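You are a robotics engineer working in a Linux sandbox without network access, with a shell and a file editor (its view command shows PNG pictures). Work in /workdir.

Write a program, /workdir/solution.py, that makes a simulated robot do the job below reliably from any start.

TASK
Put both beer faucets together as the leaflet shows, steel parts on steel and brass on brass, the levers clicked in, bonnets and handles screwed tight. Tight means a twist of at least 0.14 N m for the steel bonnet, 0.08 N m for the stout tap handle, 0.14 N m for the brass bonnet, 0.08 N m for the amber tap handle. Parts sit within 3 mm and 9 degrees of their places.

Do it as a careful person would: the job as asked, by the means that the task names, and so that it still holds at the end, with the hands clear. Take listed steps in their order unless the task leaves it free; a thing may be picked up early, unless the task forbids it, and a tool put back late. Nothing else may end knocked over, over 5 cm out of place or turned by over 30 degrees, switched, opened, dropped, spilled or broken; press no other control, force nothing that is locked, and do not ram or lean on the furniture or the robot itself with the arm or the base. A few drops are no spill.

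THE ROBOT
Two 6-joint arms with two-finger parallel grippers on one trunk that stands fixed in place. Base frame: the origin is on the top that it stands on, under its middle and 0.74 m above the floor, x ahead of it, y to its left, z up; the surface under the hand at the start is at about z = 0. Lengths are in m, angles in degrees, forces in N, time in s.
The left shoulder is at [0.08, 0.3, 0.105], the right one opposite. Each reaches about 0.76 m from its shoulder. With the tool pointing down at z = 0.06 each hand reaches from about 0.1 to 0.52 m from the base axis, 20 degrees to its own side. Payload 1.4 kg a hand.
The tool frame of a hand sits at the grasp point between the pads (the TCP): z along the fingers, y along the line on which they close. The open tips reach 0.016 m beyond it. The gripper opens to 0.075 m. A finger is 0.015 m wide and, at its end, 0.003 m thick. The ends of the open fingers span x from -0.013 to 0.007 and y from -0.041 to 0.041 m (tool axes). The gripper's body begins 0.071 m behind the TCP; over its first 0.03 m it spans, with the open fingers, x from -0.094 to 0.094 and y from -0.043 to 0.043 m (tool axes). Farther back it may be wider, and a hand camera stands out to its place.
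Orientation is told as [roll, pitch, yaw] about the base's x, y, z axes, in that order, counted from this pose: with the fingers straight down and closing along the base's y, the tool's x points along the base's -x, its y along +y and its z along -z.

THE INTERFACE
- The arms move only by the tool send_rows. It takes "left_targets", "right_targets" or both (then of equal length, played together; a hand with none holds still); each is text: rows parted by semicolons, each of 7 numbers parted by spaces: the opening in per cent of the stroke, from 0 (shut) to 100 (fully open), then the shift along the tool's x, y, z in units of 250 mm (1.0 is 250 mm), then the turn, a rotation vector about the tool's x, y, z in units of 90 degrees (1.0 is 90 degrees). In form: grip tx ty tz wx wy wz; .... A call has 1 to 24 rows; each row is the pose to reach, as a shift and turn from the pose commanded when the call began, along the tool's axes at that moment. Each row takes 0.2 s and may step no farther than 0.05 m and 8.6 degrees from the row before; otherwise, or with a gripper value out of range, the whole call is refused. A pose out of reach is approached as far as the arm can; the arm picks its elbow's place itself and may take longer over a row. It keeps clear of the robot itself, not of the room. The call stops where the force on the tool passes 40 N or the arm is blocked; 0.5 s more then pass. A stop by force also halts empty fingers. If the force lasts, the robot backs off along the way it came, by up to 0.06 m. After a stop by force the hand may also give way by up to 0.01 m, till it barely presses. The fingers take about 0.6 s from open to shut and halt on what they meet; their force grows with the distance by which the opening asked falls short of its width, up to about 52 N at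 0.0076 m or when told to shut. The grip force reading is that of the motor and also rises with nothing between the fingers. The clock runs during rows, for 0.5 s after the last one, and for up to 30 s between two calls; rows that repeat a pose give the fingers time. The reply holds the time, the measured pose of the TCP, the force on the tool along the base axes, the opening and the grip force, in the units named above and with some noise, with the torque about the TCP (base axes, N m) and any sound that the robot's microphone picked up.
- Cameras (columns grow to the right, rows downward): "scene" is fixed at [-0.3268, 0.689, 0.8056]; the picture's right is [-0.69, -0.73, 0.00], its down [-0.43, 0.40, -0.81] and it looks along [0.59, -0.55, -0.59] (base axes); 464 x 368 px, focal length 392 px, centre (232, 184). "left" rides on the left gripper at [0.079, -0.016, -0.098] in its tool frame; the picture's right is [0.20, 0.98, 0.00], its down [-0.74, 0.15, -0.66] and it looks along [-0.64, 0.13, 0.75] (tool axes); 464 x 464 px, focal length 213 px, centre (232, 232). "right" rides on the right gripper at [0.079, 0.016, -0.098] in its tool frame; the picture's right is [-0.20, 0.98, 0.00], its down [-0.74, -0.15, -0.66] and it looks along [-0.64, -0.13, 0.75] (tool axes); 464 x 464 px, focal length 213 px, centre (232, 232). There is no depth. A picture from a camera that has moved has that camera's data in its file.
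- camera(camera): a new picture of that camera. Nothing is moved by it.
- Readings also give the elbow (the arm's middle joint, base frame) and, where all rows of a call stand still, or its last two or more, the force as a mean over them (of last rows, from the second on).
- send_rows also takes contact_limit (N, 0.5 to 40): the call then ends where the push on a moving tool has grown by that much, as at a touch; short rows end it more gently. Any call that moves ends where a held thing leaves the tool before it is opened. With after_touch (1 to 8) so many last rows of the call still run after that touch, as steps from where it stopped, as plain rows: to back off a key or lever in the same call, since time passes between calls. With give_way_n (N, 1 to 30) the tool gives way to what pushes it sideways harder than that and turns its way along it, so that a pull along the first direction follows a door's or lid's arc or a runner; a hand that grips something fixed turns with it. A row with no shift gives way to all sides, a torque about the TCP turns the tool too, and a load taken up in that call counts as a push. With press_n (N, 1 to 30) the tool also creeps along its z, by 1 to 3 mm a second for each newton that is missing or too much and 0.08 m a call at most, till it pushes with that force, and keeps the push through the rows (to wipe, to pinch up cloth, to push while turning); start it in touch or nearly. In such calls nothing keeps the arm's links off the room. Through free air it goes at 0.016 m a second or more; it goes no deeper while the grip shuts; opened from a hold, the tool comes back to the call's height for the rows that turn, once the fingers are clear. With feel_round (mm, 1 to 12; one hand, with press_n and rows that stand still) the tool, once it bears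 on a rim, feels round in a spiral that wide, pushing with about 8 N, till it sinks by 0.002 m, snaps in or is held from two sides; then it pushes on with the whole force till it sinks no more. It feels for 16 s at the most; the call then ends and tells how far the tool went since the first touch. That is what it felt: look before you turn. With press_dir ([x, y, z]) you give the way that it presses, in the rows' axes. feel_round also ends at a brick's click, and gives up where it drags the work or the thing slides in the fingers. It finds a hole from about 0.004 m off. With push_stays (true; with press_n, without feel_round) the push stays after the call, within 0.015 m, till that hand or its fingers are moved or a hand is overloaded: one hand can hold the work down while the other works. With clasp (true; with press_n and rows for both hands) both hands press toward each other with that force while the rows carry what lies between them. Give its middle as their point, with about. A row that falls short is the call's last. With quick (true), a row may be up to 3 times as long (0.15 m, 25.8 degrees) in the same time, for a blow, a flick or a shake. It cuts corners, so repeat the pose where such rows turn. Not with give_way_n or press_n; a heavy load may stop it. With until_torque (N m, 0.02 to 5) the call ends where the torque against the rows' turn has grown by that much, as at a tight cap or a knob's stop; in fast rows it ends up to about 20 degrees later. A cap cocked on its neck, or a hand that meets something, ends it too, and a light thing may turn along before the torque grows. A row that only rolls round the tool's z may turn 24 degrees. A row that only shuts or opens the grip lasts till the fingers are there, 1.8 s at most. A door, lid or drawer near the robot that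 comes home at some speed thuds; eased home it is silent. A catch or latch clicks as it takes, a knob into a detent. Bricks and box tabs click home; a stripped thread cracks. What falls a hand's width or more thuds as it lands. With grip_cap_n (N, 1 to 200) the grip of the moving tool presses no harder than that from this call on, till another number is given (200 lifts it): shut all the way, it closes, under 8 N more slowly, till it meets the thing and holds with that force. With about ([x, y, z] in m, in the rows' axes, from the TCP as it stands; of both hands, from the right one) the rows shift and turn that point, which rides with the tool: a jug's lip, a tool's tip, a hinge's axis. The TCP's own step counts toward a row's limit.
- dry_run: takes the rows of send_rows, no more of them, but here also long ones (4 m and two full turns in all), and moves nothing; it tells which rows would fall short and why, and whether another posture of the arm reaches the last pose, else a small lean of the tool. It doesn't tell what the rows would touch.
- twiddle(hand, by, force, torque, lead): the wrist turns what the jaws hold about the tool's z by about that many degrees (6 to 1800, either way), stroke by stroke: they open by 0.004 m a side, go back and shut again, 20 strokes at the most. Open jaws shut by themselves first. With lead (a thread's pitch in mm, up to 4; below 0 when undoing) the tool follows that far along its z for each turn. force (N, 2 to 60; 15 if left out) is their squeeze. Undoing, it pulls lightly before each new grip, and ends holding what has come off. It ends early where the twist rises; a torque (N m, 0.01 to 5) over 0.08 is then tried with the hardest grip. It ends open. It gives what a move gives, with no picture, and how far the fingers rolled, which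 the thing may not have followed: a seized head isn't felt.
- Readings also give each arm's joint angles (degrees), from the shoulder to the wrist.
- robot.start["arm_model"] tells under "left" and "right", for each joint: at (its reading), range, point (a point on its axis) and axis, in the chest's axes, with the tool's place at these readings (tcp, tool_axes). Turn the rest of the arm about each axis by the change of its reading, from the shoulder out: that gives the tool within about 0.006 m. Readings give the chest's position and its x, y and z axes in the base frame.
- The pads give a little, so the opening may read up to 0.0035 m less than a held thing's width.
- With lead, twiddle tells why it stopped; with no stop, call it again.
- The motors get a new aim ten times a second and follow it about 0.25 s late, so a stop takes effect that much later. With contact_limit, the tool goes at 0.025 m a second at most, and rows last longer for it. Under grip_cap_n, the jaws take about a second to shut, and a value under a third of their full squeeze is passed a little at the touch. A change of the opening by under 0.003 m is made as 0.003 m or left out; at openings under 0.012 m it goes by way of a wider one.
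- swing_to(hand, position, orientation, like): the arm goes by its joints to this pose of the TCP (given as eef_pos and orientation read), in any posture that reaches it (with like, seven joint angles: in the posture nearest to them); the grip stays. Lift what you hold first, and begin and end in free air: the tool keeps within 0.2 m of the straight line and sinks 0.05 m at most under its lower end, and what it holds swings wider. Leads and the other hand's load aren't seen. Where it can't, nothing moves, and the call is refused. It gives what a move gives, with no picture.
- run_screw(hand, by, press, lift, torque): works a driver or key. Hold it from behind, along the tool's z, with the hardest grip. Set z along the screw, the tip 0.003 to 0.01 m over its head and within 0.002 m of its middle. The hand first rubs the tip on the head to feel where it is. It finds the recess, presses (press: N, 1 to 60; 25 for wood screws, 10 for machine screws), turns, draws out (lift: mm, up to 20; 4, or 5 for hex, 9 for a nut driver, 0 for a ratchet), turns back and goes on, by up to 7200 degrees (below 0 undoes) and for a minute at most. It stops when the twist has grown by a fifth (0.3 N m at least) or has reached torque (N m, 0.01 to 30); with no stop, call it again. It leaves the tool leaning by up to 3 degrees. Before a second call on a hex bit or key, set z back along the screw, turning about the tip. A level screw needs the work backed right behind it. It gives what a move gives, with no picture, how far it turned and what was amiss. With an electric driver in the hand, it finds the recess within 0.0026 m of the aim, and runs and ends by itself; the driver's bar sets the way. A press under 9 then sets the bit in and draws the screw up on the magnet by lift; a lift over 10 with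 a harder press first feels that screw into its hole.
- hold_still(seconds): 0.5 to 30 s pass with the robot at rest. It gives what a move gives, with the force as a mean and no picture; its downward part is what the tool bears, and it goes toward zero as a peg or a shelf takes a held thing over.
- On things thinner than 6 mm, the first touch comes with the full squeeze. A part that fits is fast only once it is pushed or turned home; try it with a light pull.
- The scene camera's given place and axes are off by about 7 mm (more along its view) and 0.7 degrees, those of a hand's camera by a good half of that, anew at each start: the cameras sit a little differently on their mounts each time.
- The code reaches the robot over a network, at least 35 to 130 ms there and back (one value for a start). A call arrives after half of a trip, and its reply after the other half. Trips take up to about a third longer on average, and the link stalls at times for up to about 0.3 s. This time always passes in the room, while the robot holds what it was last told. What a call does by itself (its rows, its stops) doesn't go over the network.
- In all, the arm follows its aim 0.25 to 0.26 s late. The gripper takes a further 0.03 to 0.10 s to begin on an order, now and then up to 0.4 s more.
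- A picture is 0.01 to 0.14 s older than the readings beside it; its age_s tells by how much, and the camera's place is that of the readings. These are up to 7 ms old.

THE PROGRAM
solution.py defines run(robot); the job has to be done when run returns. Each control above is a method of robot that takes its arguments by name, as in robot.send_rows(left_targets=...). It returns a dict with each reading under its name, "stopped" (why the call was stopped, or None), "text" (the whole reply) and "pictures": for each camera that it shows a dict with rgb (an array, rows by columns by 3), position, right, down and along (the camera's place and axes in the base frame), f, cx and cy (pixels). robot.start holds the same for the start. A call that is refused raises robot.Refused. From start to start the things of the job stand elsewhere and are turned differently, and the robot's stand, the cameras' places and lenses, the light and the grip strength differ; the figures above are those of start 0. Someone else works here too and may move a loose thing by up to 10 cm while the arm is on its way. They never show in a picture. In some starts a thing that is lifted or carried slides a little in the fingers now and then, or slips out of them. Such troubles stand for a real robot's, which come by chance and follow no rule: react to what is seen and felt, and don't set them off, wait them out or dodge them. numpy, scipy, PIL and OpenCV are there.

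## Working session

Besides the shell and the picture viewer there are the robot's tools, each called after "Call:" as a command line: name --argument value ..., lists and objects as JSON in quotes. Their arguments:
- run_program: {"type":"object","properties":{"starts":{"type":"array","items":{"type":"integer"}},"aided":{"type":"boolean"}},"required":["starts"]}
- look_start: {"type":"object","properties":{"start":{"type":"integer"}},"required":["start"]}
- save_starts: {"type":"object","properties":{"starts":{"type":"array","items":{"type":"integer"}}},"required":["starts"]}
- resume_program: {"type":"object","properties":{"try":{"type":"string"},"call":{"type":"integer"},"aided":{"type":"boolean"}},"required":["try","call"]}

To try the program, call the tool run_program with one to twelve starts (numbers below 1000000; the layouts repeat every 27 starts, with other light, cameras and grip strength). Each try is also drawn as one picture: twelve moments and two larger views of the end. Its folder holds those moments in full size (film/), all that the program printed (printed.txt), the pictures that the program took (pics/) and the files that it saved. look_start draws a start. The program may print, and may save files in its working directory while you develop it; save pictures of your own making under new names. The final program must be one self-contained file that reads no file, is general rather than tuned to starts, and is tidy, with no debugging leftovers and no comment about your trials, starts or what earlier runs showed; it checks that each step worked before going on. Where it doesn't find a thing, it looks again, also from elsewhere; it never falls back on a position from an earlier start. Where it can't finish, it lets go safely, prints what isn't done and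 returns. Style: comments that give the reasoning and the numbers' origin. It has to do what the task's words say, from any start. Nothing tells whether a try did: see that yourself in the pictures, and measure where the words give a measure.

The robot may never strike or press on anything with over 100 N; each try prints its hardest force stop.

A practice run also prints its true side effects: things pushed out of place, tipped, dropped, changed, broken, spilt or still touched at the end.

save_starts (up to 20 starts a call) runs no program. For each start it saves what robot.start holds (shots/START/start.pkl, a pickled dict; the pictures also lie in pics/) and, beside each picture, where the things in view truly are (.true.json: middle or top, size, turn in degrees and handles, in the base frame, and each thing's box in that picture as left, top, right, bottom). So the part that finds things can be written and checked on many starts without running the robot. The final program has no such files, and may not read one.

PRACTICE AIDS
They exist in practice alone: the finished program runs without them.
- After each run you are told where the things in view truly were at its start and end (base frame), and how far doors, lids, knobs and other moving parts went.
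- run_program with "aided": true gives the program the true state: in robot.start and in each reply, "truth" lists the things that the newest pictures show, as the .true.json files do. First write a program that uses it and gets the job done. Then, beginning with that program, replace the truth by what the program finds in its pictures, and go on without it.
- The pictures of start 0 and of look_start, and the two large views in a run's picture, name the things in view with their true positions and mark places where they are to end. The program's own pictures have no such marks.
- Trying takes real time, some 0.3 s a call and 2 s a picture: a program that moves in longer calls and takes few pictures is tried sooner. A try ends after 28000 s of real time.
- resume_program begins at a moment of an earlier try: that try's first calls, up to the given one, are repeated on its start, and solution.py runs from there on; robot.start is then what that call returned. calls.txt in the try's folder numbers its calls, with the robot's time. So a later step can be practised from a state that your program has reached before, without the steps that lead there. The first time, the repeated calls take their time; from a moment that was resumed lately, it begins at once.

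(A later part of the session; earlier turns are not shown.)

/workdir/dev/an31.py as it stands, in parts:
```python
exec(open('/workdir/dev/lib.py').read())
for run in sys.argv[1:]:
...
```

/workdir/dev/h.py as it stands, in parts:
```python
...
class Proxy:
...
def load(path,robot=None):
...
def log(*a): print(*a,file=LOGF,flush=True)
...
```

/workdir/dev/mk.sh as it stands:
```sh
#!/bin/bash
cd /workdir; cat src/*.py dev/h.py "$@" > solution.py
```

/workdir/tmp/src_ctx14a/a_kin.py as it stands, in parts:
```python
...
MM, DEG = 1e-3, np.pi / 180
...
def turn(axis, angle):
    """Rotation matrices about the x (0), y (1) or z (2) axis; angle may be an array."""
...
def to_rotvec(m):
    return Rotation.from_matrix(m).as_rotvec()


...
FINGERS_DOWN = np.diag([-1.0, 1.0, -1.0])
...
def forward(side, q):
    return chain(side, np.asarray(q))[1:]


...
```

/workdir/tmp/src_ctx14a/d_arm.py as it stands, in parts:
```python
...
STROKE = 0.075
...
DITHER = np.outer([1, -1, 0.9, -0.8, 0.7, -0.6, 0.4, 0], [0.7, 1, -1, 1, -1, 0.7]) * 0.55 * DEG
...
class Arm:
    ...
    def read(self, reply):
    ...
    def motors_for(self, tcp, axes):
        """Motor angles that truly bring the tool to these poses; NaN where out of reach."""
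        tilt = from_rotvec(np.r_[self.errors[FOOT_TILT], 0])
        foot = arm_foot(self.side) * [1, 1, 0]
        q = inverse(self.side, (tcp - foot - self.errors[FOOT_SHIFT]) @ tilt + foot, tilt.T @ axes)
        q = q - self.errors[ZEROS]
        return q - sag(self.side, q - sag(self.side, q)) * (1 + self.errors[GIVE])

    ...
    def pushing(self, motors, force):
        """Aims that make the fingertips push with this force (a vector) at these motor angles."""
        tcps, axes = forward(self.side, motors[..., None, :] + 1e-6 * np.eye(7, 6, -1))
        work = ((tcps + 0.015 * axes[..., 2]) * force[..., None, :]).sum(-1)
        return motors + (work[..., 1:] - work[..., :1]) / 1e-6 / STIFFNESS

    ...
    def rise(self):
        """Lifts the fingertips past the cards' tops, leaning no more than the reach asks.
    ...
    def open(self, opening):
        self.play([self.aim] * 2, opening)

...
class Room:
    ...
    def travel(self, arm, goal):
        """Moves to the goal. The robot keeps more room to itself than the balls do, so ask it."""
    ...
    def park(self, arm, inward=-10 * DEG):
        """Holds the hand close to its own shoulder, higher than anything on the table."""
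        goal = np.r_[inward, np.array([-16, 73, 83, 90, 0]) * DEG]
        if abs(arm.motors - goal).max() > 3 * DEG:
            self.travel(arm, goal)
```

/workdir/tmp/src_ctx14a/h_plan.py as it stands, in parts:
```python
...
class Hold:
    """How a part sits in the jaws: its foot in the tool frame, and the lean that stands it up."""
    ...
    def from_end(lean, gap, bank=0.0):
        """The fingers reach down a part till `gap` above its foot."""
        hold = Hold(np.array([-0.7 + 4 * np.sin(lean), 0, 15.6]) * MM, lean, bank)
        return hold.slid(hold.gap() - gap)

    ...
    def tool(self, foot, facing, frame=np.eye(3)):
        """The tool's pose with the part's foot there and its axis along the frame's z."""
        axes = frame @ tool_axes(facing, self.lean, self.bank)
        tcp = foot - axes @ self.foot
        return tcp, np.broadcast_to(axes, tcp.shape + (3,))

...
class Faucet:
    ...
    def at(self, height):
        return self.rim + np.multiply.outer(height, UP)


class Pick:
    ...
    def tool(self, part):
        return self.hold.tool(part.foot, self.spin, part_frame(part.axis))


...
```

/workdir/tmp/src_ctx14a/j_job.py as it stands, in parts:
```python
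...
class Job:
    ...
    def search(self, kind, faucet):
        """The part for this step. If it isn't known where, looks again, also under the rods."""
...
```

```bash
cd /workdir && cat > dev/x31.py <<'E'
def run(robot):
    r=Proxy(robot); job,_,_=load('/workdir/runs/083_start21/ck0.pkl',r); room=job.room
    for a in job.arms.values(): a.motors=None; a.read(robot.start); a.aim=a.motors.copy(); a.opening=STROKE; a.rise(); room.park(a)
    arm=job.arms[-1]; known=set(arm.reply)
    def drift():
        R=[]
        for s in (DITHER,-DITHER): arm.play(arm.aim+s); R.append(arm.motors)
        return (np.mean(R,0)-arm.aim)/DEG
    def sync():
        tcp,axes=forward(arm.side,arm.aim); t=r.last['time']
        try: rep=r.swing_to(hand=arm.name,position=tcp.tolist(),orientation=Rotation.from_matrix(axes@FINGERS_DOWN.T).as_euler('xyz',degrees=True).tolist(),like=(np.insert(arm.aim,2,0)/DEG).tolist())
        except r.Refused as e: print('REFUSED',e); return
        arm.read(rep); print(' swing %.1f s'%(rep['time']-t),(arm.motors-arm.aim)/DEG,[k for k in rep if k not in known],rep['text'][:100] if not r.n%5 else '')
    play=Arm.play
    def spy(self,path,*a,**k):
        out=play(self,path,*a,**k); new=[k for k in self.reply if k not in known]
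        if new or out: print('   NEW',out,new)
        return out
    Arm.play=spy
    print('start',drift()); sync(); print('synced',drift())
    import glob
    P=[]
    for f in sorted(glob.glob('/workdir/runs/083_start21/*_watch.pkl')):
        for v in load(f)[0]:
            if v.side==-1 and all(abs(v.motors-p).max()>0.2 for p in P): P.append(v.motors)
    for p in P[:4]:
        try: room.travel(arm,p)
        except Trouble as e: print(e); continue
        print('at',p/DEG,drift()); room.park(arm); print('parked',drift()); sync(); print('synced',drift())
E
dev/mk.sh dev/r1.py dev/x31.py
```

```text
(no output)
```

Call:
run_program --starts '[21]' --aided true

```text
start 21: the program ran to its end; ended at 86 s after 45 calls; force stops 0; side effects: none; picture: runs/084_start21/film.png
truly, at the start (base frame, m): bearing cup middle [0.011, 0.108, 0.006], turned -163.0 degrees; steel collar middle [0.112, 0.376, 0.007], turned 97.0 degrees; bearing cup middle [0.187, -0.298, 0.006], turned -159.0 degrees; brass collar middle [-0.049, -0.262, 0.007], turned -43.0 degrees; steel lever middle [0.098, -0.062, 0.016], turned -146.0 degrees; steel bonnet middle [0.261, -0.316, 0.009], turned -115.0 degrees; stout tap handle middle [0.325, 0.222, 0.011], turned -51.0 degrees; brass lever middle [0.32, 0.288, 0.007], turned 83.0 degrees; brass bonnet middle [-0.035, 0.333, 0.009], turned -18.0 degrees; amber tap handle middle [0.313, -0.199, 0.011], turned 3.0 degrees; leaflet middle [0.479, 0.421, 0.133], turned -72.0 degrees; drying board middle [0.24, -0.185, 0.014], turned -70.0 degrees; drying board middle [0.25, 0.286, 0.014], turned -86.0 degrees; faucet parts card middle [0.499, -0.237, 0.142], turned -113.0 degrees
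truly, at the end (base frame, m): bearing cup middle [0.011, 0.108, 0.006], turned -163.0 degrees; steel collar middle [0.112, 0.376, 0.007], turned 97.0 degrees; brass collar middle [-0.049, -0.262, 0.007], turned -43.0 degrees; steel lever middle [0.098, -0.062, 0.016], turned -146.0 degrees; steel bonnet middle [0.261, -0.316, 0.009], turned -115.0 degrees; stout tap handle middle [0.325, 0.222, 0.011], turned -51.0 degrees; brass lever middle [0.32, 0.288, 0.007], turned 83.0 degrees; brass bonnet middle [-0.035, 0.333, 0.009], turned -18.0 degrees; amber tap handle middle [0.313, -0.199, 0.011], turned 3.0 degrees; leaflet middle [0.479, 0.421, 0.133], turned -72.0 degrees; faucet parts card middle [0.499, -0.237, 0.142], turned -113.0 degrees; drying board middle [0.25, 0.286, 0.014], turned -86.0 degrees; drying board middle [0.24, -0.185, 0.014], turned -70.0 degrees
start [ 0.03  0.24 -0.21  0.12 -0.01 -0.02]
 swing 0.8 s [-0.02  0.17 -0.    0.03 -0.14 -0.17] [] 
synced [ 0.12  0.1   0.01 -0.01  0.1   0.05]
   NEW None ['left_mean force', 'right_mean force']
at [ 94.72 -15.83 136.39 -34.04 123.09  -1.2 ] [-0.1  -0.09  0.06  0.31 -0.24  0.02]
parked [ 0.16  0.1  -0.14  0.19  0.09  0.05]
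 swing 0.8 s [ 0.21  0.06 -0.1   0.14  0.17  0.09] [] 
synced [-0.03  0.05  0.02  0.08 -0.1  -0.06]
at [ 62.19 -34.49 122.25  27.1   56.67 -19.13] [ 0.09 -0.05  0.1  -0.05  0.18  0.07]
parked [-0.04  0.12  0.02  0.15 -0.08 -0.03]
 swing 0.7 s [-0.11  0.1  -0.03  0.23 -0.04 -0.16] [] 
synced [ 0.11  0.14 -0.07  0.13  0.07 -0.03]
at [ 62.85 -50.98 153.69 -19.67  61.88  -1.22] [-0.13  0.1  -0.09 -0.05 -0.24 -0.01]
parked [-0.06  0.01  0.17  0.07 -0.16 -0.01]
 swing 0.7 s [-0.07 -0.01  0.23 -0.03 -0.14 -0.05] [] 
synced [ 0.04  0.04  0.07  0.19 -0.17 -0.08]
```

```bash
cd /workdir && for s in 21 48 24 51; do echo $s; grep -n "BLOCKED\|^twists\|===== 1[01]" runs/083_start$s/log.txt | awk '/===== 10/,0' | cut -c1-90; done; awk '/===== 6 /,/===== 7 /' runs/083_start48/log.txt | grep -v "^sight\|^sink\|^shake\|^left\|rel" | cut -c1-150 | head -24
```

```text
21
366:===== 10 handle steel call 1633 t 2328.6
399:BLOCKED 97.5 [9 0 3]
400:twists [0.14] idle 0.14 right lean 32 [105.  60.] 
402:BLOCKED 97.5 [9 0 3]
403:twists [0.14 0.1 ] idle 0.13 right lean 32 [105.  60.] 
407:===== 11 handle brass call 1794 t 2610.2
498:BLOCKED 90.0 [9 0 3]
499:twists [0.16] idle 0.09 right lean 32 [97.5 52.5] 
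501:BLOCKED 97.5 [9 0 3]
502:twists [0.16 0.11] idle 0.13 right lean 32 [97.5 52.5] 
48
316:===== 10 handle steel call 1162 t 1854.0
357:twists [0.21] idle -0.02 left lean 45 [-45. -90.] 
359:twists [0.21 0.2 ] idle -0.03 left lean 45 [-45. -90.] 
363:===== 11 handle brass call 1359 t 2184.7
394:BLOCKED 97.5 [9 0 3]
395:BLOCKED 90.0 [8.1 0.  2.7]
396:twists [0.19] idle 0.10 right lean 32 [97.5 52.5] 
398:BLOCKED 97.5 [9 0 3]
399:twists [0.19 0.15] idle 0.12 right lean 32 [97.5 52.5] 
24
282:===== 10 handle steel call 916 t 1456.1
310:twists [0.21] idle 0.13 left lean 32 [ 15. -30.] 
312:twists [0.21 0.21] idle 0.15 left lean 32 [ 15. -30.] 
316:===== 11 handle brass call 1062 t 1728.9
346:twists [0.17] idle 0.15 left lean 32 [ -7.5 -52.5] 
348:twists [0.17 0.23] idle 0.14 left lean 32 [ -7.5 -52.5] 
51
294:===== 10 handle steel call 1021 t 1697.8
331:twists [0.22] idle 0.04 left lean 32 [ 15. -30.] 
333:twists [0.22 0.22] idle 0.05 left lean 32 [ 15. -30.] 
337:===== 11 handle brass call 1213 t 2048.2
367:twists [0.17] idle 0.05 left lean 32 [ -7.5 -52.5] 
369:twists [0.17 0.19] idle 0.06 left lean 32 [ -7.5 -52.5] 
===== 6 bonnet steel call 580 t 956.8
steel bonnet right lean 22 merit 1.00 
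refit steel bonnet [0.   0.   1.54] [ 0. -0.]
MISHAP 587 the steel bonnet isn't where it was seen | inspect < take < fetch < place 
find steel bonnet 0.95 [ 448.43 -360.57   15.5 ] [ 0.39  0.92 -0.  ]
steel bonnet 
refit steel bonnet [-5.09  6.81 29.5 ] [nan nan]
MISHAP 626 the steel bonnet isn't where it was seen | inspect < make_room < fetch < place 
find steel bonnet 0.68 [ 205.83 -373.24   -0.81] [ 0. -0.  1.]
steel bonnet right lean 22 merit 0.99 
refit steel bonnet [2.55 3.28 2.  ] [0.86 0.85]
refit steel bonnet [0.03 0.06 0.04] [0.86 0.85]
  INSPECT steel bonnet stands [0. 0. 1.] (array([-18.59,  -0.9 ,   0.73]), 0, -111.0)
thread [np.float32(2.0664468), np.float32(0.08473779)]
refit steel bonnet [-2.22  1.45  0.87] [0.82 0.85 0.87]
felt 0.6 seen 2.1
refit steel bonnet [ 0.58 -0.97  0.04] [0.82 0.86 0.87]
reached [-0.42 -0.1  -0.61] False False
hold [-0.08  0.   -1.78] [0.48]
  true hold [-20.11   0.23   3.05] tilt 1/1
  true over [-9.89 -3.25  1.03] tilt 0/0
twists [0.3] idle 0.04 right lean 22 [90. 60.] 
twists [0.3 0.3] idle 0.04 right lean 22 [90. 60.] 
  done [0.135, 0.11, 0.132] 0 [-9.87 -0.66 -0.6 ]
```

```bash
cd /workdir && cat > tmp/t5.py <<'E'
exec(open('/workdir/dev/lib.py').read())
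out=[]
for lg in sorted(glob.glob('runs/0[6-8]*/log.txt')):
    t=open(lg).read(); run=os.path.dirname(lg)
    if 'idle' not in t or int(run[5:8])<66: continue
    for step in (10,11):
        m=re.search(r'===== %d .*?(?=CK|\Z)'%step,t,re.S)
        if not m or not os.path.exists(f'{run}/ck{step+1}.pkl'): continue
        tw=re.findall(r'twists \[(.*?)\] idle \S+ (\w+) lean (\d+) \[(.*?)\]',m.group(0))
        if not tw: continue
        job,_,_=load(f'{run}/ck{step+1}.pkl'); f=job.faucets[step-10]; tws,name,lean,fs=tw[-1]; arm=job.arms[1 if name=='left' else -1]; fs=np.linspace(*map(float,fs.split()),7)*DEG
        hold=Hold.from_end(int(lean)*DEG,78*MM); q=arm.motors_for(*hold.tool(f.at(23.3*MM),fs)); a=arm.pushing(q,turn(2,fs)@np.array([9,0,3.]))
        (p,A),(p2,B)=forward(arm.side,q),forward(arm.side,a)
        out.append((np.linalg.norm(p2-p,axis=1).max()/MM,np.linalg.norm(to_rotvec(A.swapaxes(1,2)@B),axis=1).max()/DEG,abs(a-q).max()/DEG,m.group(0).count('BLOCKED'),run[5:],name,lean,tws))
for o in sorted(out): print('%.0f mm %.1f deg joint %.1f'%o[:3],*o[3:])
for f in sorted(glob.glob('runs/083_start21/ck*.pkl')+glob.glob('runs/083_start21/mis*.pkl'),key=os.path.getmtime):
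    j,n,T=load(f); print(n,T['faucet parts card'][0]['centre'][:2],end=' ')
E
python3 tmp/t5.py
```

```text
62 mm 14.0 deg joint 13.4 0 083_start48 left 45 0.21 0.2 
66 mm 14.9 deg joint 13.8 0 069_start30 right 38 0.11 0.16
66 mm 15.0 deg joint 14.0 0 069_start38 right 32 0.16 0.19
66 mm 15.0 deg joint 13.8 0 075_start37 right 38 0.2  0.15
66 mm 15.1 deg joint 14.0 0 071_start33 right 32 0.14 0.14
66 mm 15.2 deg joint 14.0 0 071_start31 right 32 0.18 0.17
66 mm 15.0 deg joint 13.9 0 075_start32 right 38 0.15 0.14
66 mm 15.1 deg joint 14.0 0 083_start24 left 32 0.17 0.23
66 mm 15.1 deg joint 14.0 0 083_start51 left 32 0.17 0.19
66 mm 15.3 deg joint 13.8 0 075_start56 right 38 0.2  0.21
66 mm 15.3 deg joint 13.8 0 069_start29 right 38 0.2  0.12
66 mm 15.2 deg joint 13.9 0 075_start32 left 38 0.16 0.14
66 mm 15.4 deg joint 14.0 0 075_start37 right 32 0.16 0.17
67 mm 15.3 deg joint 14.1 0 075_start39 left 32 0.21 0.21
67 mm 15.4 deg joint 14.1 0 075_start39 right 32 0.22 0.26
67 mm 15.4 deg joint 14.0 0 075_start56 right 32 0.18 0.18
67 mm 15.4 deg joint 14.0 0 069_start29 right 32 0.19 0.18
67 mm 15.5 deg joint 14.0 0 071_start33 left 32 0.11 0.15
67 mm 15.4 deg joint 14.0 0 069_start38 left 32 0.14 0.17
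67 mm 15.3 deg joint 14.0 0 083_start24 left 32 0.21 0.21
67 mm 15.3 deg joint 14.0 0 083_start51 left 32 0.22 0.22
67 mm 15.4 deg joint 14.0 0 069_start30 right 32 0.19 0.18
67 mm 15.4 deg joint 14.0 0 071_start31 left 38 0.05 0.14 0.15
181 [0.499, -0.237] 250 [0.499, -0.237] 295 [0.499, -0.237] 613 [0.499, -0.237] 682 [0.499, -0.237] 1051 [0.499, -0.237] 1117 [0.499, -0.237] 1157 [0.499, -0.237] 1197 [0.499, -0.237] 1333 [0.499, -0.237] 1507 [0.499, -0.237] 1580 [0.499, -0.237] 1633 [0.499, -0.237] 1794 [0.499, -0.237] 1989 [0.499, -0.237] 2171 [0.502, -0.229] 
```

```bash
cd /workdir && ls && wc -l src/*
```

```text
__pycache__
ck
dev
pics
runs
shots
solution.py
src
start0
tmp
   164 src/a_kin.py
   193 src/b_edges.py
   255 src/c_models.py
   116 src/c_shapes.py
   445 src/d_arm.py
   193 src/e_calib.py
   433 src/f_find.py
   289 src/g_scene.py
   278 src/h_plan.py
   266 src/i_hands.py
   489 src/j_job.py
    23 src/k_run.py
  3144 total
```

```bash
cd /workdir && cat src/d_arm.py
```

```text
# ======================================================================================
# One arm: its calibrated model, its moves and its camera
# ======================================================================================

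STROKE = 0.075
ROW_SHIFT, ROW_TURN = 0.04, 8 * DEG  # a little under the interface's limits for one row

# What self-calibration estimates for each arm, and how large each error may be: the
# camera's mount (shift, turn), the joints' zeros, the foot (shift, tilt), the links' give.
MOUNT, ZEROS, FOOT_SHIFT, FOOT_TILT, GIVE = (slice(0, 6), slice(6, 12), slice(12, 15),
                                             slice(15, 17), slice(17, 23))
ERROR_SPREAD = np.r_[[4 * MM] * 3, [0.4 * DEG] * 3, [2.5 * DEG] * 6, [2.5 * MM] * 3,
                     [1 * DEG] * 2, [0.2] * 6]
# A link that its weight doesn't hold to one side trails its motor by this much. What then
# remains unexplained in a single pose is JOINT_NOISE.
PLAY = np.array([0.115, 0.0, 0.0, 0.02, 0.01, 0.01]) * DEG
JOINT_NOISE = np.array([0.07, 0.025, 0.03, 0.035, 0.035, 0.025]) * DEG
# Friction holds a motor this far short of its aim.
FRICTION = np.array([0.25, 0.42, 0.42, 0.36, 0.38, 0.25]) * DEG
# A swing that dies away leaves each joint in the middle of its friction band.
DITHER = np.outer([1, -1, 0.9, -0.8, 0.7, -0.6, 0.4, 0], [0.7, 1, -1, 1, -1, 0.7]) * 0.55 * DEG
STIFFNESS = np.array([80.0, 80.0, 80.0, 10.0, 10.0, 10.0])  # N m per radian behind the aim
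TORQUE_NOISE = np.array([0.25, 0.35, 0.35, 0.03, 0.03, 0.02])  # N m, from sticking and slipping
NO_LOAD = np.zeros((0, 4))


class Trouble(Exception):
    """A step went wrong; the caller may try again another way."""


class OutOfReach(Trouble):
    """The arm can't take a pose, or the robot won't let it."""


class Blocked(Trouble):
    """The robot ended a move because the hand didn't follow."""


def true_pose(side, motors, errors, trail=0.0):
    """Where the tool truly is at these motor angles."""
    q = motors + errors[ZEROS] + sag(side, motors) * (1 + errors[GIVE]) + trail
    tcp, axes = forward(side, q)
    tilt, foot = from_rotvec(np.r_[errors[FOOT_TILT], 0]), arm_foot(side) * [1, 1, 0]
    return (tcp - foot) @ tilt.T + foot + errors[FOOT_SHIFT], tilt @ axes


def true_camera(side, motors, errors, trail=0.0):
    tcp, axes = true_pose(side, motors, errors, trail)
    place, turned = camera_mount(side, errors[MOUNT])
    return tcp + axes @ place, axes @ turned


class Arm:
    def __init__(self, robot, side):
        self.robot, self.side = robot, side
        self.name = "left" if side > 0 else "right"
        self.errors = np.zeros(len(ERROR_SPREAD))
        self.trail = np.zeros(6)
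        self.motors = None
        self.read(robot.start)
        self.aim = self.motors.copy()
        self.adrift = False  # whether the robot's own aim may differ from that one
        self.opening = STROKE
        self.refused = np.zeros((0, 6))  # postures in which the robot would meet itself
        self.load = NO_LOAD  # balls that cover a held thing, in the tool frame
        self.heard = []

    def read(self, reply):
        told = Rotation.from_euler("xyz", reply[self.name + "_orientation"], degrees=True)
        motors = inverse(self.side, np.array(reply[self.name + "_eef_pos"], float),
                         told.as_matrix() @ FINGERS_DOWN)
        if not np.isfinite(motors).all():
            motors = np.delete(reply[self.name + "_joint angles"], 2) * DEG
        if self.motors is not None:
            self.trail = np.clip(self.trail - (motors - self.motors), -PLAY, PLAY)
        self.motors, self.reply = motors, reply
        self.width = reply[self.name + "_grip_width"]
        self.force = np.array(reply[self.name + "_wrist_force"], float)

    def pose(self):
        return true_pose(self.side, self.motors, self.errors, self.trail)

    def motors_for(self, tcp, axes):
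        """Motor angles that truly bring the tool to these poses; NaN where out of reach."""
        tilt = from_rotvec(np.r_[self.errors[FOOT_TILT], 0])
        foot = arm_foot(self.side) * [1, 1, 0]
        q = inverse(self.side, (tcp - foot - self.errors[FOOT_SHIFT]) @ tilt + foot, tilt.T @ axes)
        q = q - self.errors[ZEROS]
        return q - sag(self.side, q - sag(self.side, q)) * (1 + self.errors[GIVE])

    def rows(self, aims, opening):
        origin, origin_axes = forward(self.side, self.aim)
        tcps, axes = forward(self.side, aims)
        turns = to_rotvec(origin_axes.T @ axes)
        for k in range(1, len(turns)):
            if np.linalg.norm(turns[k] - turns[k - 1]) > np.pi:  # go on past half a turn
                turns[k] -= 2 * np.pi * unit(turns[k])
        rows = np.c_[np.full(len(aims), 100 * np.clip(opening / STROKE, 0, 1)),
                     (tcps - origin) @ origin_axes / 0.25, turns / (np.pi / 2)]
        return {self.name + "_targets": "; ".join(" ".join(f"{value:.6f}" for value in row)
                                                  for row in rows)}

    def balks_at(self, path):
        """The first posture on this path that the robot would refuse to take, or None."""
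        knots = np.r_[[self.aim], path]
        lengths = np.r_[0, np.cumsum(abs(np.diff(knots, axis=0)).max(1) + 1e-6)]
        count = int(np.clip(lengths[-1] / (6 * DEG), 1, 24 - len(path)))
        stops = np.union1d(np.linspace(0, lengths[-1], count + 1), lengths)[1:]
        aims = np.stack([np.interp(stops, lengths, joint) for joint in knots.T], 1)
        try:
            rows = self.rows(aims, self.opening)
            row = re.search(r"fall short: row (\d+)", self.robot.dry_run(**rows)["text"])
        except self.robot.Refused:
            return None  # too long to be tried at once; the move itself will tell
        return aims[int(row.group(1)) - 1] if row else None

    def spaced(self, path, pace):
        """Motor angles through this path, in rows no longer than `pace` times the limit."""
        knots = np.r_[[self.aim], np.atleast_2d(path)]
        tcps, axes = forward(self.side, np.linspace(knots[:-1], knots[1:], 21))
        turns = to_rotvec((axes[:-1].swapaxes(-1, -2) @ axes[1:]).reshape(-1, 3, 3))
        strides = np.maximum(np.linalg.norm(turns, axis=-1).reshape(20, -1) / ROW_TURN,
                             np.linalg.norm(np.diff(tcps, axis=0), axis=-1) / ROW_SHIFT)
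        return np.concatenate([np.linspace(start, end, int(20 * stride / pace) + 2)[1:]
                               for start, end, stride in zip(knots, knots[1:], strides.max(0))])

    def play(self, path, opening=None, pace=1.0, **options):
        """Moves the motors' aim through these angles. Gives the reason for a stop, or None."""
        aims = self.spaced(path, pace)
        if opening is not None:
            self.opening = opening
        for first in range(0, len(aims), 24):
            batch = aims[first:first + 24]
            try:
                reply = self.robot.send_rows(**self.rows(batch, self.opening), **options)
            except self.robot.Refused as refusal:
                raise Trouble(f"a move was refused ({refusal})") from refusal
            for aim in batch:
                # Follow each motor through its friction to know on which side the play lies.
                motors = np.clip(self.motors, aim - FRICTION, aim + FRICTION)
                self.trail = np.clip(self.trail - (motors - self.motors), -PLAY, PLAY)
                self.motors = motors
            self.read(reply)
            self.heard.append(str(reply.get("heard", "")))
            fell_short = next((key for key in reply if "out of reach" in key), None)
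            if reply["stopped"] or fell_short:
                self.aim, self.adrift = self.motors.copy(), bool(fell_short)
                return reply["stopped"] or fell_short
            self.aim = batch[-1].copy()
        return None

    def pushing(self, motors, force):
        """Aims that make the fingertips push with this force (a vector) at these motor angles."""
        tcps, axes = forward(self.side, motors[..., None, :] + 1e-6 * np.eye(7, 6, -1))
        work = ((tcps + 0.015 * axes[..., 2]) * force[..., None, :]).sum(-1)
        return motors + (work[..., 1:] - work[..., :1]) / 1e-6 / STIFFNESS

    def trace(self, tcps, axes, force=0 * UP):
        """Moves through close poses, each motor's aim leading by as much as friction holds it."""
        path = self.motors_for(tcps, axes)
        lead = FRICTION * np.clip(np.diff(np.r_[[self.motors], path], axis=0) / (0.04 * DEG), -1, 1)
        aims = self.pushing(path, force) + lead
        if joint_room(aims).min() < 0:
            raise OutOfReach(f"a pose is out of the {self.name} hand's reach")
        stop = self.play(aims)
        if stop:
            kind = Blocked if "blocked" in stop else Trouble
            raise (OutOfReach if "out of reach" in stop else kind)(
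                f"the {self.name} hand was stopped: {stop}")

    def glide(self, tcp, axes, step=4 * MM):
        """Moves along a straight line, by `step` (and 0.6 degrees for each mm of it) a row."""
        start, start_axes = true_pose(self.side, self.motors, self.errors)
        spin = to_rotvec(axes @ start_axes.T)
        length = max(np.linalg.norm(tcp - start), np.linalg.norm(spin) / DEG / 0.6 * MM)
        count = int(length / step) + 1
        share = np.arange(1, count + 1)[:, None] / count
        self.trace(start + share * (tcp - start), from_rotvec(share * spin) @ start_axes)

    def shift(self, way):
        tcp, axes = self.pose()
        self.glide(tcp + way, axes)

    def rise(self):
        """Lifts the fingertips past the cards' tops, leaning no more than the reach asks.

        Once above the faucets they also draw back, out from under a card that may overhang them.
        """
        tcp, axes = self.pose()
        outward = unit((tcp - arm_foot(self.side)) * [1, 1, 0])
        leaning = from_rotvec(np.arange(0, 70, 2)[:, None] * DEG * np.cross(outward, UP)) @ axes
        path = [self.aim]
        for height in np.arange(tcp[2] + 0.02, CARD_HEIGHT + 0.05, 0.02):
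            back = 0.06 * np.clip((height - 0.15) / 0.03, 0, 1) * outward
            postures = self.motors_for(np.r_[tcp[:2], height] - back, leaning)
            path += list(postures[joint_room(postures) > 3 * DEG][:1])
        self.play(path)

    def settle(self, tcp, axes, point, tolerance):
        """Shakes the joints loose till a point of the tool frame is where this pose puts it."""
        goal, bias = self.motors_for(tcp, axes), np.zeros(6)
        for attempt in range(6):
            now, now_axes = self.pose()
            if np.linalg.norm((now - tcp + (now_axes - axes) @ point) * [1, 1, 0.5]) < tolerance:
                break
            if attempt:
                bias -= 0.5 * (self.motors - goal)
            self.play(goal + bias + DITHER * (-1)**attempt)

    def find_aim(self):
        """Lets the free arm come to rest on the robot's aim, unknown since a move fell short."""
        rests, self.adrift = [], False
        for swing in (DITHER, -DITHER):
            self.play(self.aim + swing)
            rests.append(self.motors)
        self.aim = np.mean(rests, 0)

    def twist(self, pivot, facing):
        """The hand's clockwise twist (N m) about the upright through a pivot, friction included.

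        The joints' torques are split into forces through the pivot, a moment that tips the hand
        toward its facing, and the twist. Nothing tips it much sideways.
        """
        tcps, axes = true_pose(self.side, self.motors + 1e-6 * np.eye(7, 6, -1), self.errors)
        shifts = tcps[1:] + axes[1:] @ ((pivot - tcps[0]) @ axes[0]) - pivot
        spins = to_rotvec(axes[1:] @ axes[0].T) @ turn(2, facing)
        slopes = np.c_[shifts, spins] / 1e-6 / TORQUE_NOISE[:, None]
        torques = STIFFNESS * (self.aim - self.motors) / TORQUE_NOISE
        spread = np.array([20, 20, 20, 0.03, 1, 1])
        return -np.linalg.solve(slopes.T @ slopes + np.diag(spread**-2), slopes.T @ torques)[5]

    def lean_on(self, force):
        """Builds up a push on what the hand holds or touches."""
        self.play(np.linspace(self.aim, self.pushing(self.motors, force), 7)[1:])

    def relax(self):
        """Takes the push off whatever the hand touches, so that it won't jump when let go."""
        self.play([self.motors] * 2, pace=0.5)

    def open(self, opening):
        self.play([self.aim] * 2, opening)

    def shut(self, force):
        self.play([self.aim] * 2, 0.0, grip_cap_n=force)

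    def look(self):
        """A new picture of the hand camera, posed by the calibrated model."""
        return self.posed(self.robot.camera(camera=self.name)["pictures"][self.name])

    def posed(self, picture):
        view = View(picture)
        view.side, view.motors, view.trail = self.side, self.motors.copy(), self.trail.copy()
        view.opening = self.width
        return self.repose(view)

    def repose(self, view):
        view.place, view.axes = true_camera(self.side, view.motors, self.errors, view.trail)
        view.blocked = gripper_mask(view, camera_mount(self.side, self.errors[MOUNT]), view.opening)
        return view


# ======================================================================================
# The room: what stands where, and paths that keep clear of it
# ======================================================================================

LITTER = 30 * MM  # nothing loose is higher than a lying handle (28 mm)


class Room:
    def __init__(self, arms):
        self.arms = arms
        self.solids = {"robot": robot_solids()}
        self.random = np.random.default_rng(0)

    def distance(self, points, ignore=(), beyond=0.05):
        """Distance of points from the nearest solid; exact only up to `beyond`."""
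        flat = points.reshape(-1, 3)
        nearest = np.full(len(flat), beyond + 0.1)
        for name, solids in self.solids.items():
            for solid in solids if name not in ignore else ():
                extent = (abs(solid.axes) @ solid.half[[0, -2, -1]]) + solid.pad + beyond
                near = np.flatnonzero(abs(flat[:, 0] - solid.middle[0]) < extent[0])
                near = near[(abs(flat[near, 1:] - solid.middle[1:]) < extent[1:]).all(1)]
                nearest[near] = np.minimum(nearest[near], solid.distance(flat[near]))
        return nearest.reshape(points.shape[:-1])

    def balls(self, arm, motors, opening, load):
        hand = np.concatenate([hand_balls(arm.side, opening), load])
        tcp, axes = true_pose(arm.side, motors, arm.errors)
        links, radii = link_balls(arm.side, motors)
        places = tcp[..., None, :] + hand[:, :3] @ axes.swapaxes(-1, -2)
        return np.concatenate([links, places], -2), np.r_[radii, hand[:, 3]]

    def clearance(self, arm, motors, opening=None, load=None, ignore=(), working=False):
        """The least gap between the arm, with what it holds, and all else, for each posture.

        On its way the arm keeps above whatever may lie about. While `working` its fingertips
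        may reach the table, and the other arm is taken to be out of the way.
        """
        motors = np.atleast_2d(motors)
        gaps = np.full(len(motors), -1.0)
        usable = joint_room(motors) > 0.7 * DEG
        if not usable.any():
            return gaps
        opening = max(arm.opening, arm.width) if opening is None else opening
        places, radii = self.balls(arm, motors[usable], opening, arm.load if load is None else load)
        # The upper arm stands on its foot, so it counts only as an obstacle for the hand.
        upper, lower, hand = slice(0, 4), slice(4, None), slice(8, None)
        floor = np.where(radii < 5 * MM, -5 * MM, 0) if working else np.full(len(radii), LITTER)
        gap = np.minimum(self.distance(places[:, lower], ignore, 0.09),
                         places[:, lower, 2] - floor[lower])
        own = np.linalg.norm(places[:, hand, None] - places[:, None, upper], axis=-1)
        gap = np.minimum((gap - radii[lower]).min(1),
                         (own - radii[hand, None] - radii[upper]).min((1, 2)))
        guard = guard_gap(arm.side, motors[usable], opening)
        gap = np.minimum(gap, (guard + 4 * MM) / 3 if working else guard + 8 * MM)
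        for posture in arm.refused:
            unlike = np.linalg.norm(motors[usable] - posture, axis=1)
            gap = np.minimum(gap, 0.25 * (unlike - 5 * DEG))
        other = self.arms[-arm.side]
        theirs, their_radii = self.balls(other, other.motors, max(other.opening, other.width),
                                         other.load)
        if working:
            theirs, their_radii = theirs[:1], their_radii[:1]
        squares = ((places**2).sum(-1)[..., None] + (theirs**2).sum(-1) - 2 * places @ theirs.T)
        apart = (np.sqrt(np.maximum(squares, 0)) - their_radii).min(-1) - radii
        # The robot keeps its arms apart by itself, and would cut a move short to do so.
        gaps[usable] = np.minimum(gap, apart.min(1) - 0.015)
        return gaps

    def route(self, arm, goal, margin=0.015):
        """Way points in motor angles from the arm's place to the goal (RRT-Connect)."""
        ends = np.clip([arm.aim, goal], JOINT_MIN + 1 * DEG, JOINT_MAX - 1 * DEG)
        # An end that lies close to something may be left no closer than it is.
        end_gaps = np.minimum(self.clearance(arm, ends), margin) - 1.5 * MM

        def free(a, b):
            steps = np.linspace(a, b, int(abs(b - a).max() / (1.5 * DEG)) + 2)
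            away = abs(steps[:, None] - ends).max(-1)
            needed = np.minimum(end_gaps + 0.05 * np.maximum(away - 2 * DEG, 0), margin).min(1)
            return all((self.clearance(arm, steps[k::4]) >= needed[k::4]).all()
                       for k in (2, 0, 1, 3) if k < len(steps))

        if free(*ends):
            return [goal]
        trees = [([end], [None]) for end in ends]
        low = np.maximum(np.minimum(ends.min(0), [-20 * DEG] * 6) - 25 * DEG, JOINT_MIN)
        high = np.minimum(ends.max(0) + 25 * DEG, JOINT_MAX)
        low[2:5] = np.maximum(ends.min(0)[2:5] - 45 * DEG, JOINT_MIN[2:5])
        for attempt in range(1500):
            target = self.random.uniform(low, high)
            reached = []
            for nodes, parents in trees if attempt % 2 else trees[::-1]:
                nearest = int(np.linalg.norm(np.array(nodes) - target, axis=1).argmin())
                if not reached:
                    way = target - nodes[nearest]
                    stride = self.random.uniform(5, 30) * DEG
                    target = nodes[nearest] + way * min(1, stride / abs(way).max())
                if not free(nodes[nearest], target):
                    break
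                nodes.append(target)
                parents.append(nearest)
                reached.append(target)
            if len(reached) == 2:
                break
        else:
            raise Trouble("no free way for the arm")
        halves = []
        for nodes, parents in trees:
            at, half = len(nodes) - 1, []
            while at is not None:
                half.append(nodes[at])
                at = parents[at]
            halves.append(half)
        path, short = halves[0][::-1] + halves[1][1:], []
        while len(path) > 1:
            skip = next(k for k in range(len(path) - 1, 0, -1) if k == 1 or free(path[0], path[k]))
            path = path[skip:]
            short.append(path[0])
        return short

    def travel(self, arm, goal):
        """Moves to the goal. The robot keeps more room to itself than the balls do, so ask it."""
        try:
            for _ in range(8):
                path = self.route(arm, goal)
                refused = arm.balks_at(path)
                if refused is None:
                    break
                if abs(refused - goal).max() < 4 * DEG:
                    raise Trouble("the arm would meet the robot there")
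                arm.refused = np.r_[arm.refused, [refused]]
            else:
                raise Trouble("no way past the robot itself")
        finally:
            arm.refused = arm.refused[:0]
        stop = arm.play(path + [goal])
        if stop:
            raise Trouble(f"the {arm.name} arm was stopped on its way: {stop}")
        if arm.adrift:
            arm.find_aim()

    def viewpoints(self, arm, target, distances, slants, count=4000, margin=0.02, spot=(232, 125)):
        """Free postures from which the hand camera has the target near a pixel clear of the jaws.

        `slants` bound the ray's angle from straight down. Gives motor angles and camera places.
        """
        facing = self.random.uniform(-np.pi, np.pi, count)
        slant = self.random.uniform(*slants, count)
        rays = heading(facing) * np.sin(slant)[:, None] - UP * np.cos(slant)[:, None]
        eyes = target - rays * self.random.uniform(*distances, (count, 1))
        place, turned = camera_mount(arm.side, arm.errors[MOUNT])
        in_tool = axes_about(turned @ [(spot[0] - 232) / 213, (spot[1] - 232) / 213, 1])
        spin = self.random.uniform(-np.pi, np.pi, count)
        axes = turn(2, facing) @ turn(1, np.pi - slant) @ turn(2, spin) @ in_tool.T
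        motors = arm.motors_for(eyes - axes @ place, axes)
        sway = abs(motors[:, 4] - np.pi / 2)
        keep = np.flatnonzero((joint_room(motors) > 4 * DEG) & (sway < 1.15))[:300]
        keep = keep[self.clearance(arm, motors[keep]) > margin]
        return motors[keep], eyes[keep]

    def in_sight(self, arm, motors, eyes, target, ignore=()):
        """Whether neither a solid nor the arm itself stands between each eye and the target."""
        rays = eyes[:, None] + np.linspace(0.1, 0.93, 16)[:, None] * (target - eyes)[:, None]
        places, radii = link_balls(arm.side, motors)
        own = np.linalg.norm(rays[:, :, None] - places[:, None, :8], axis=-1) - radii[:8]
        return (self.distance(rays, ignore).min(1) > 2 * MM) & (own.min((1, 2)) > 0)

    def visit(self, arm, postures, merit):
        """Goes to the best of these postures that can be reached; tells whether there was one."""
        for k in np.argsort(-merit)[:4]:
            try:
                self.travel(arm, postures[k])
                return True
            except Trouble:
                continue
        return False

    def park(self, arm, inward=-10 * DEG):
        """Holds the hand close to its own shoulder, higher than anything on the table."""
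        goal = np.r_[inward, np.array([-16, 73, 83, 90, 0]) * DEG]
        if abs(arm.motors - goal).max() > 3 * DEG:
            self.travel(arm, goal)
```

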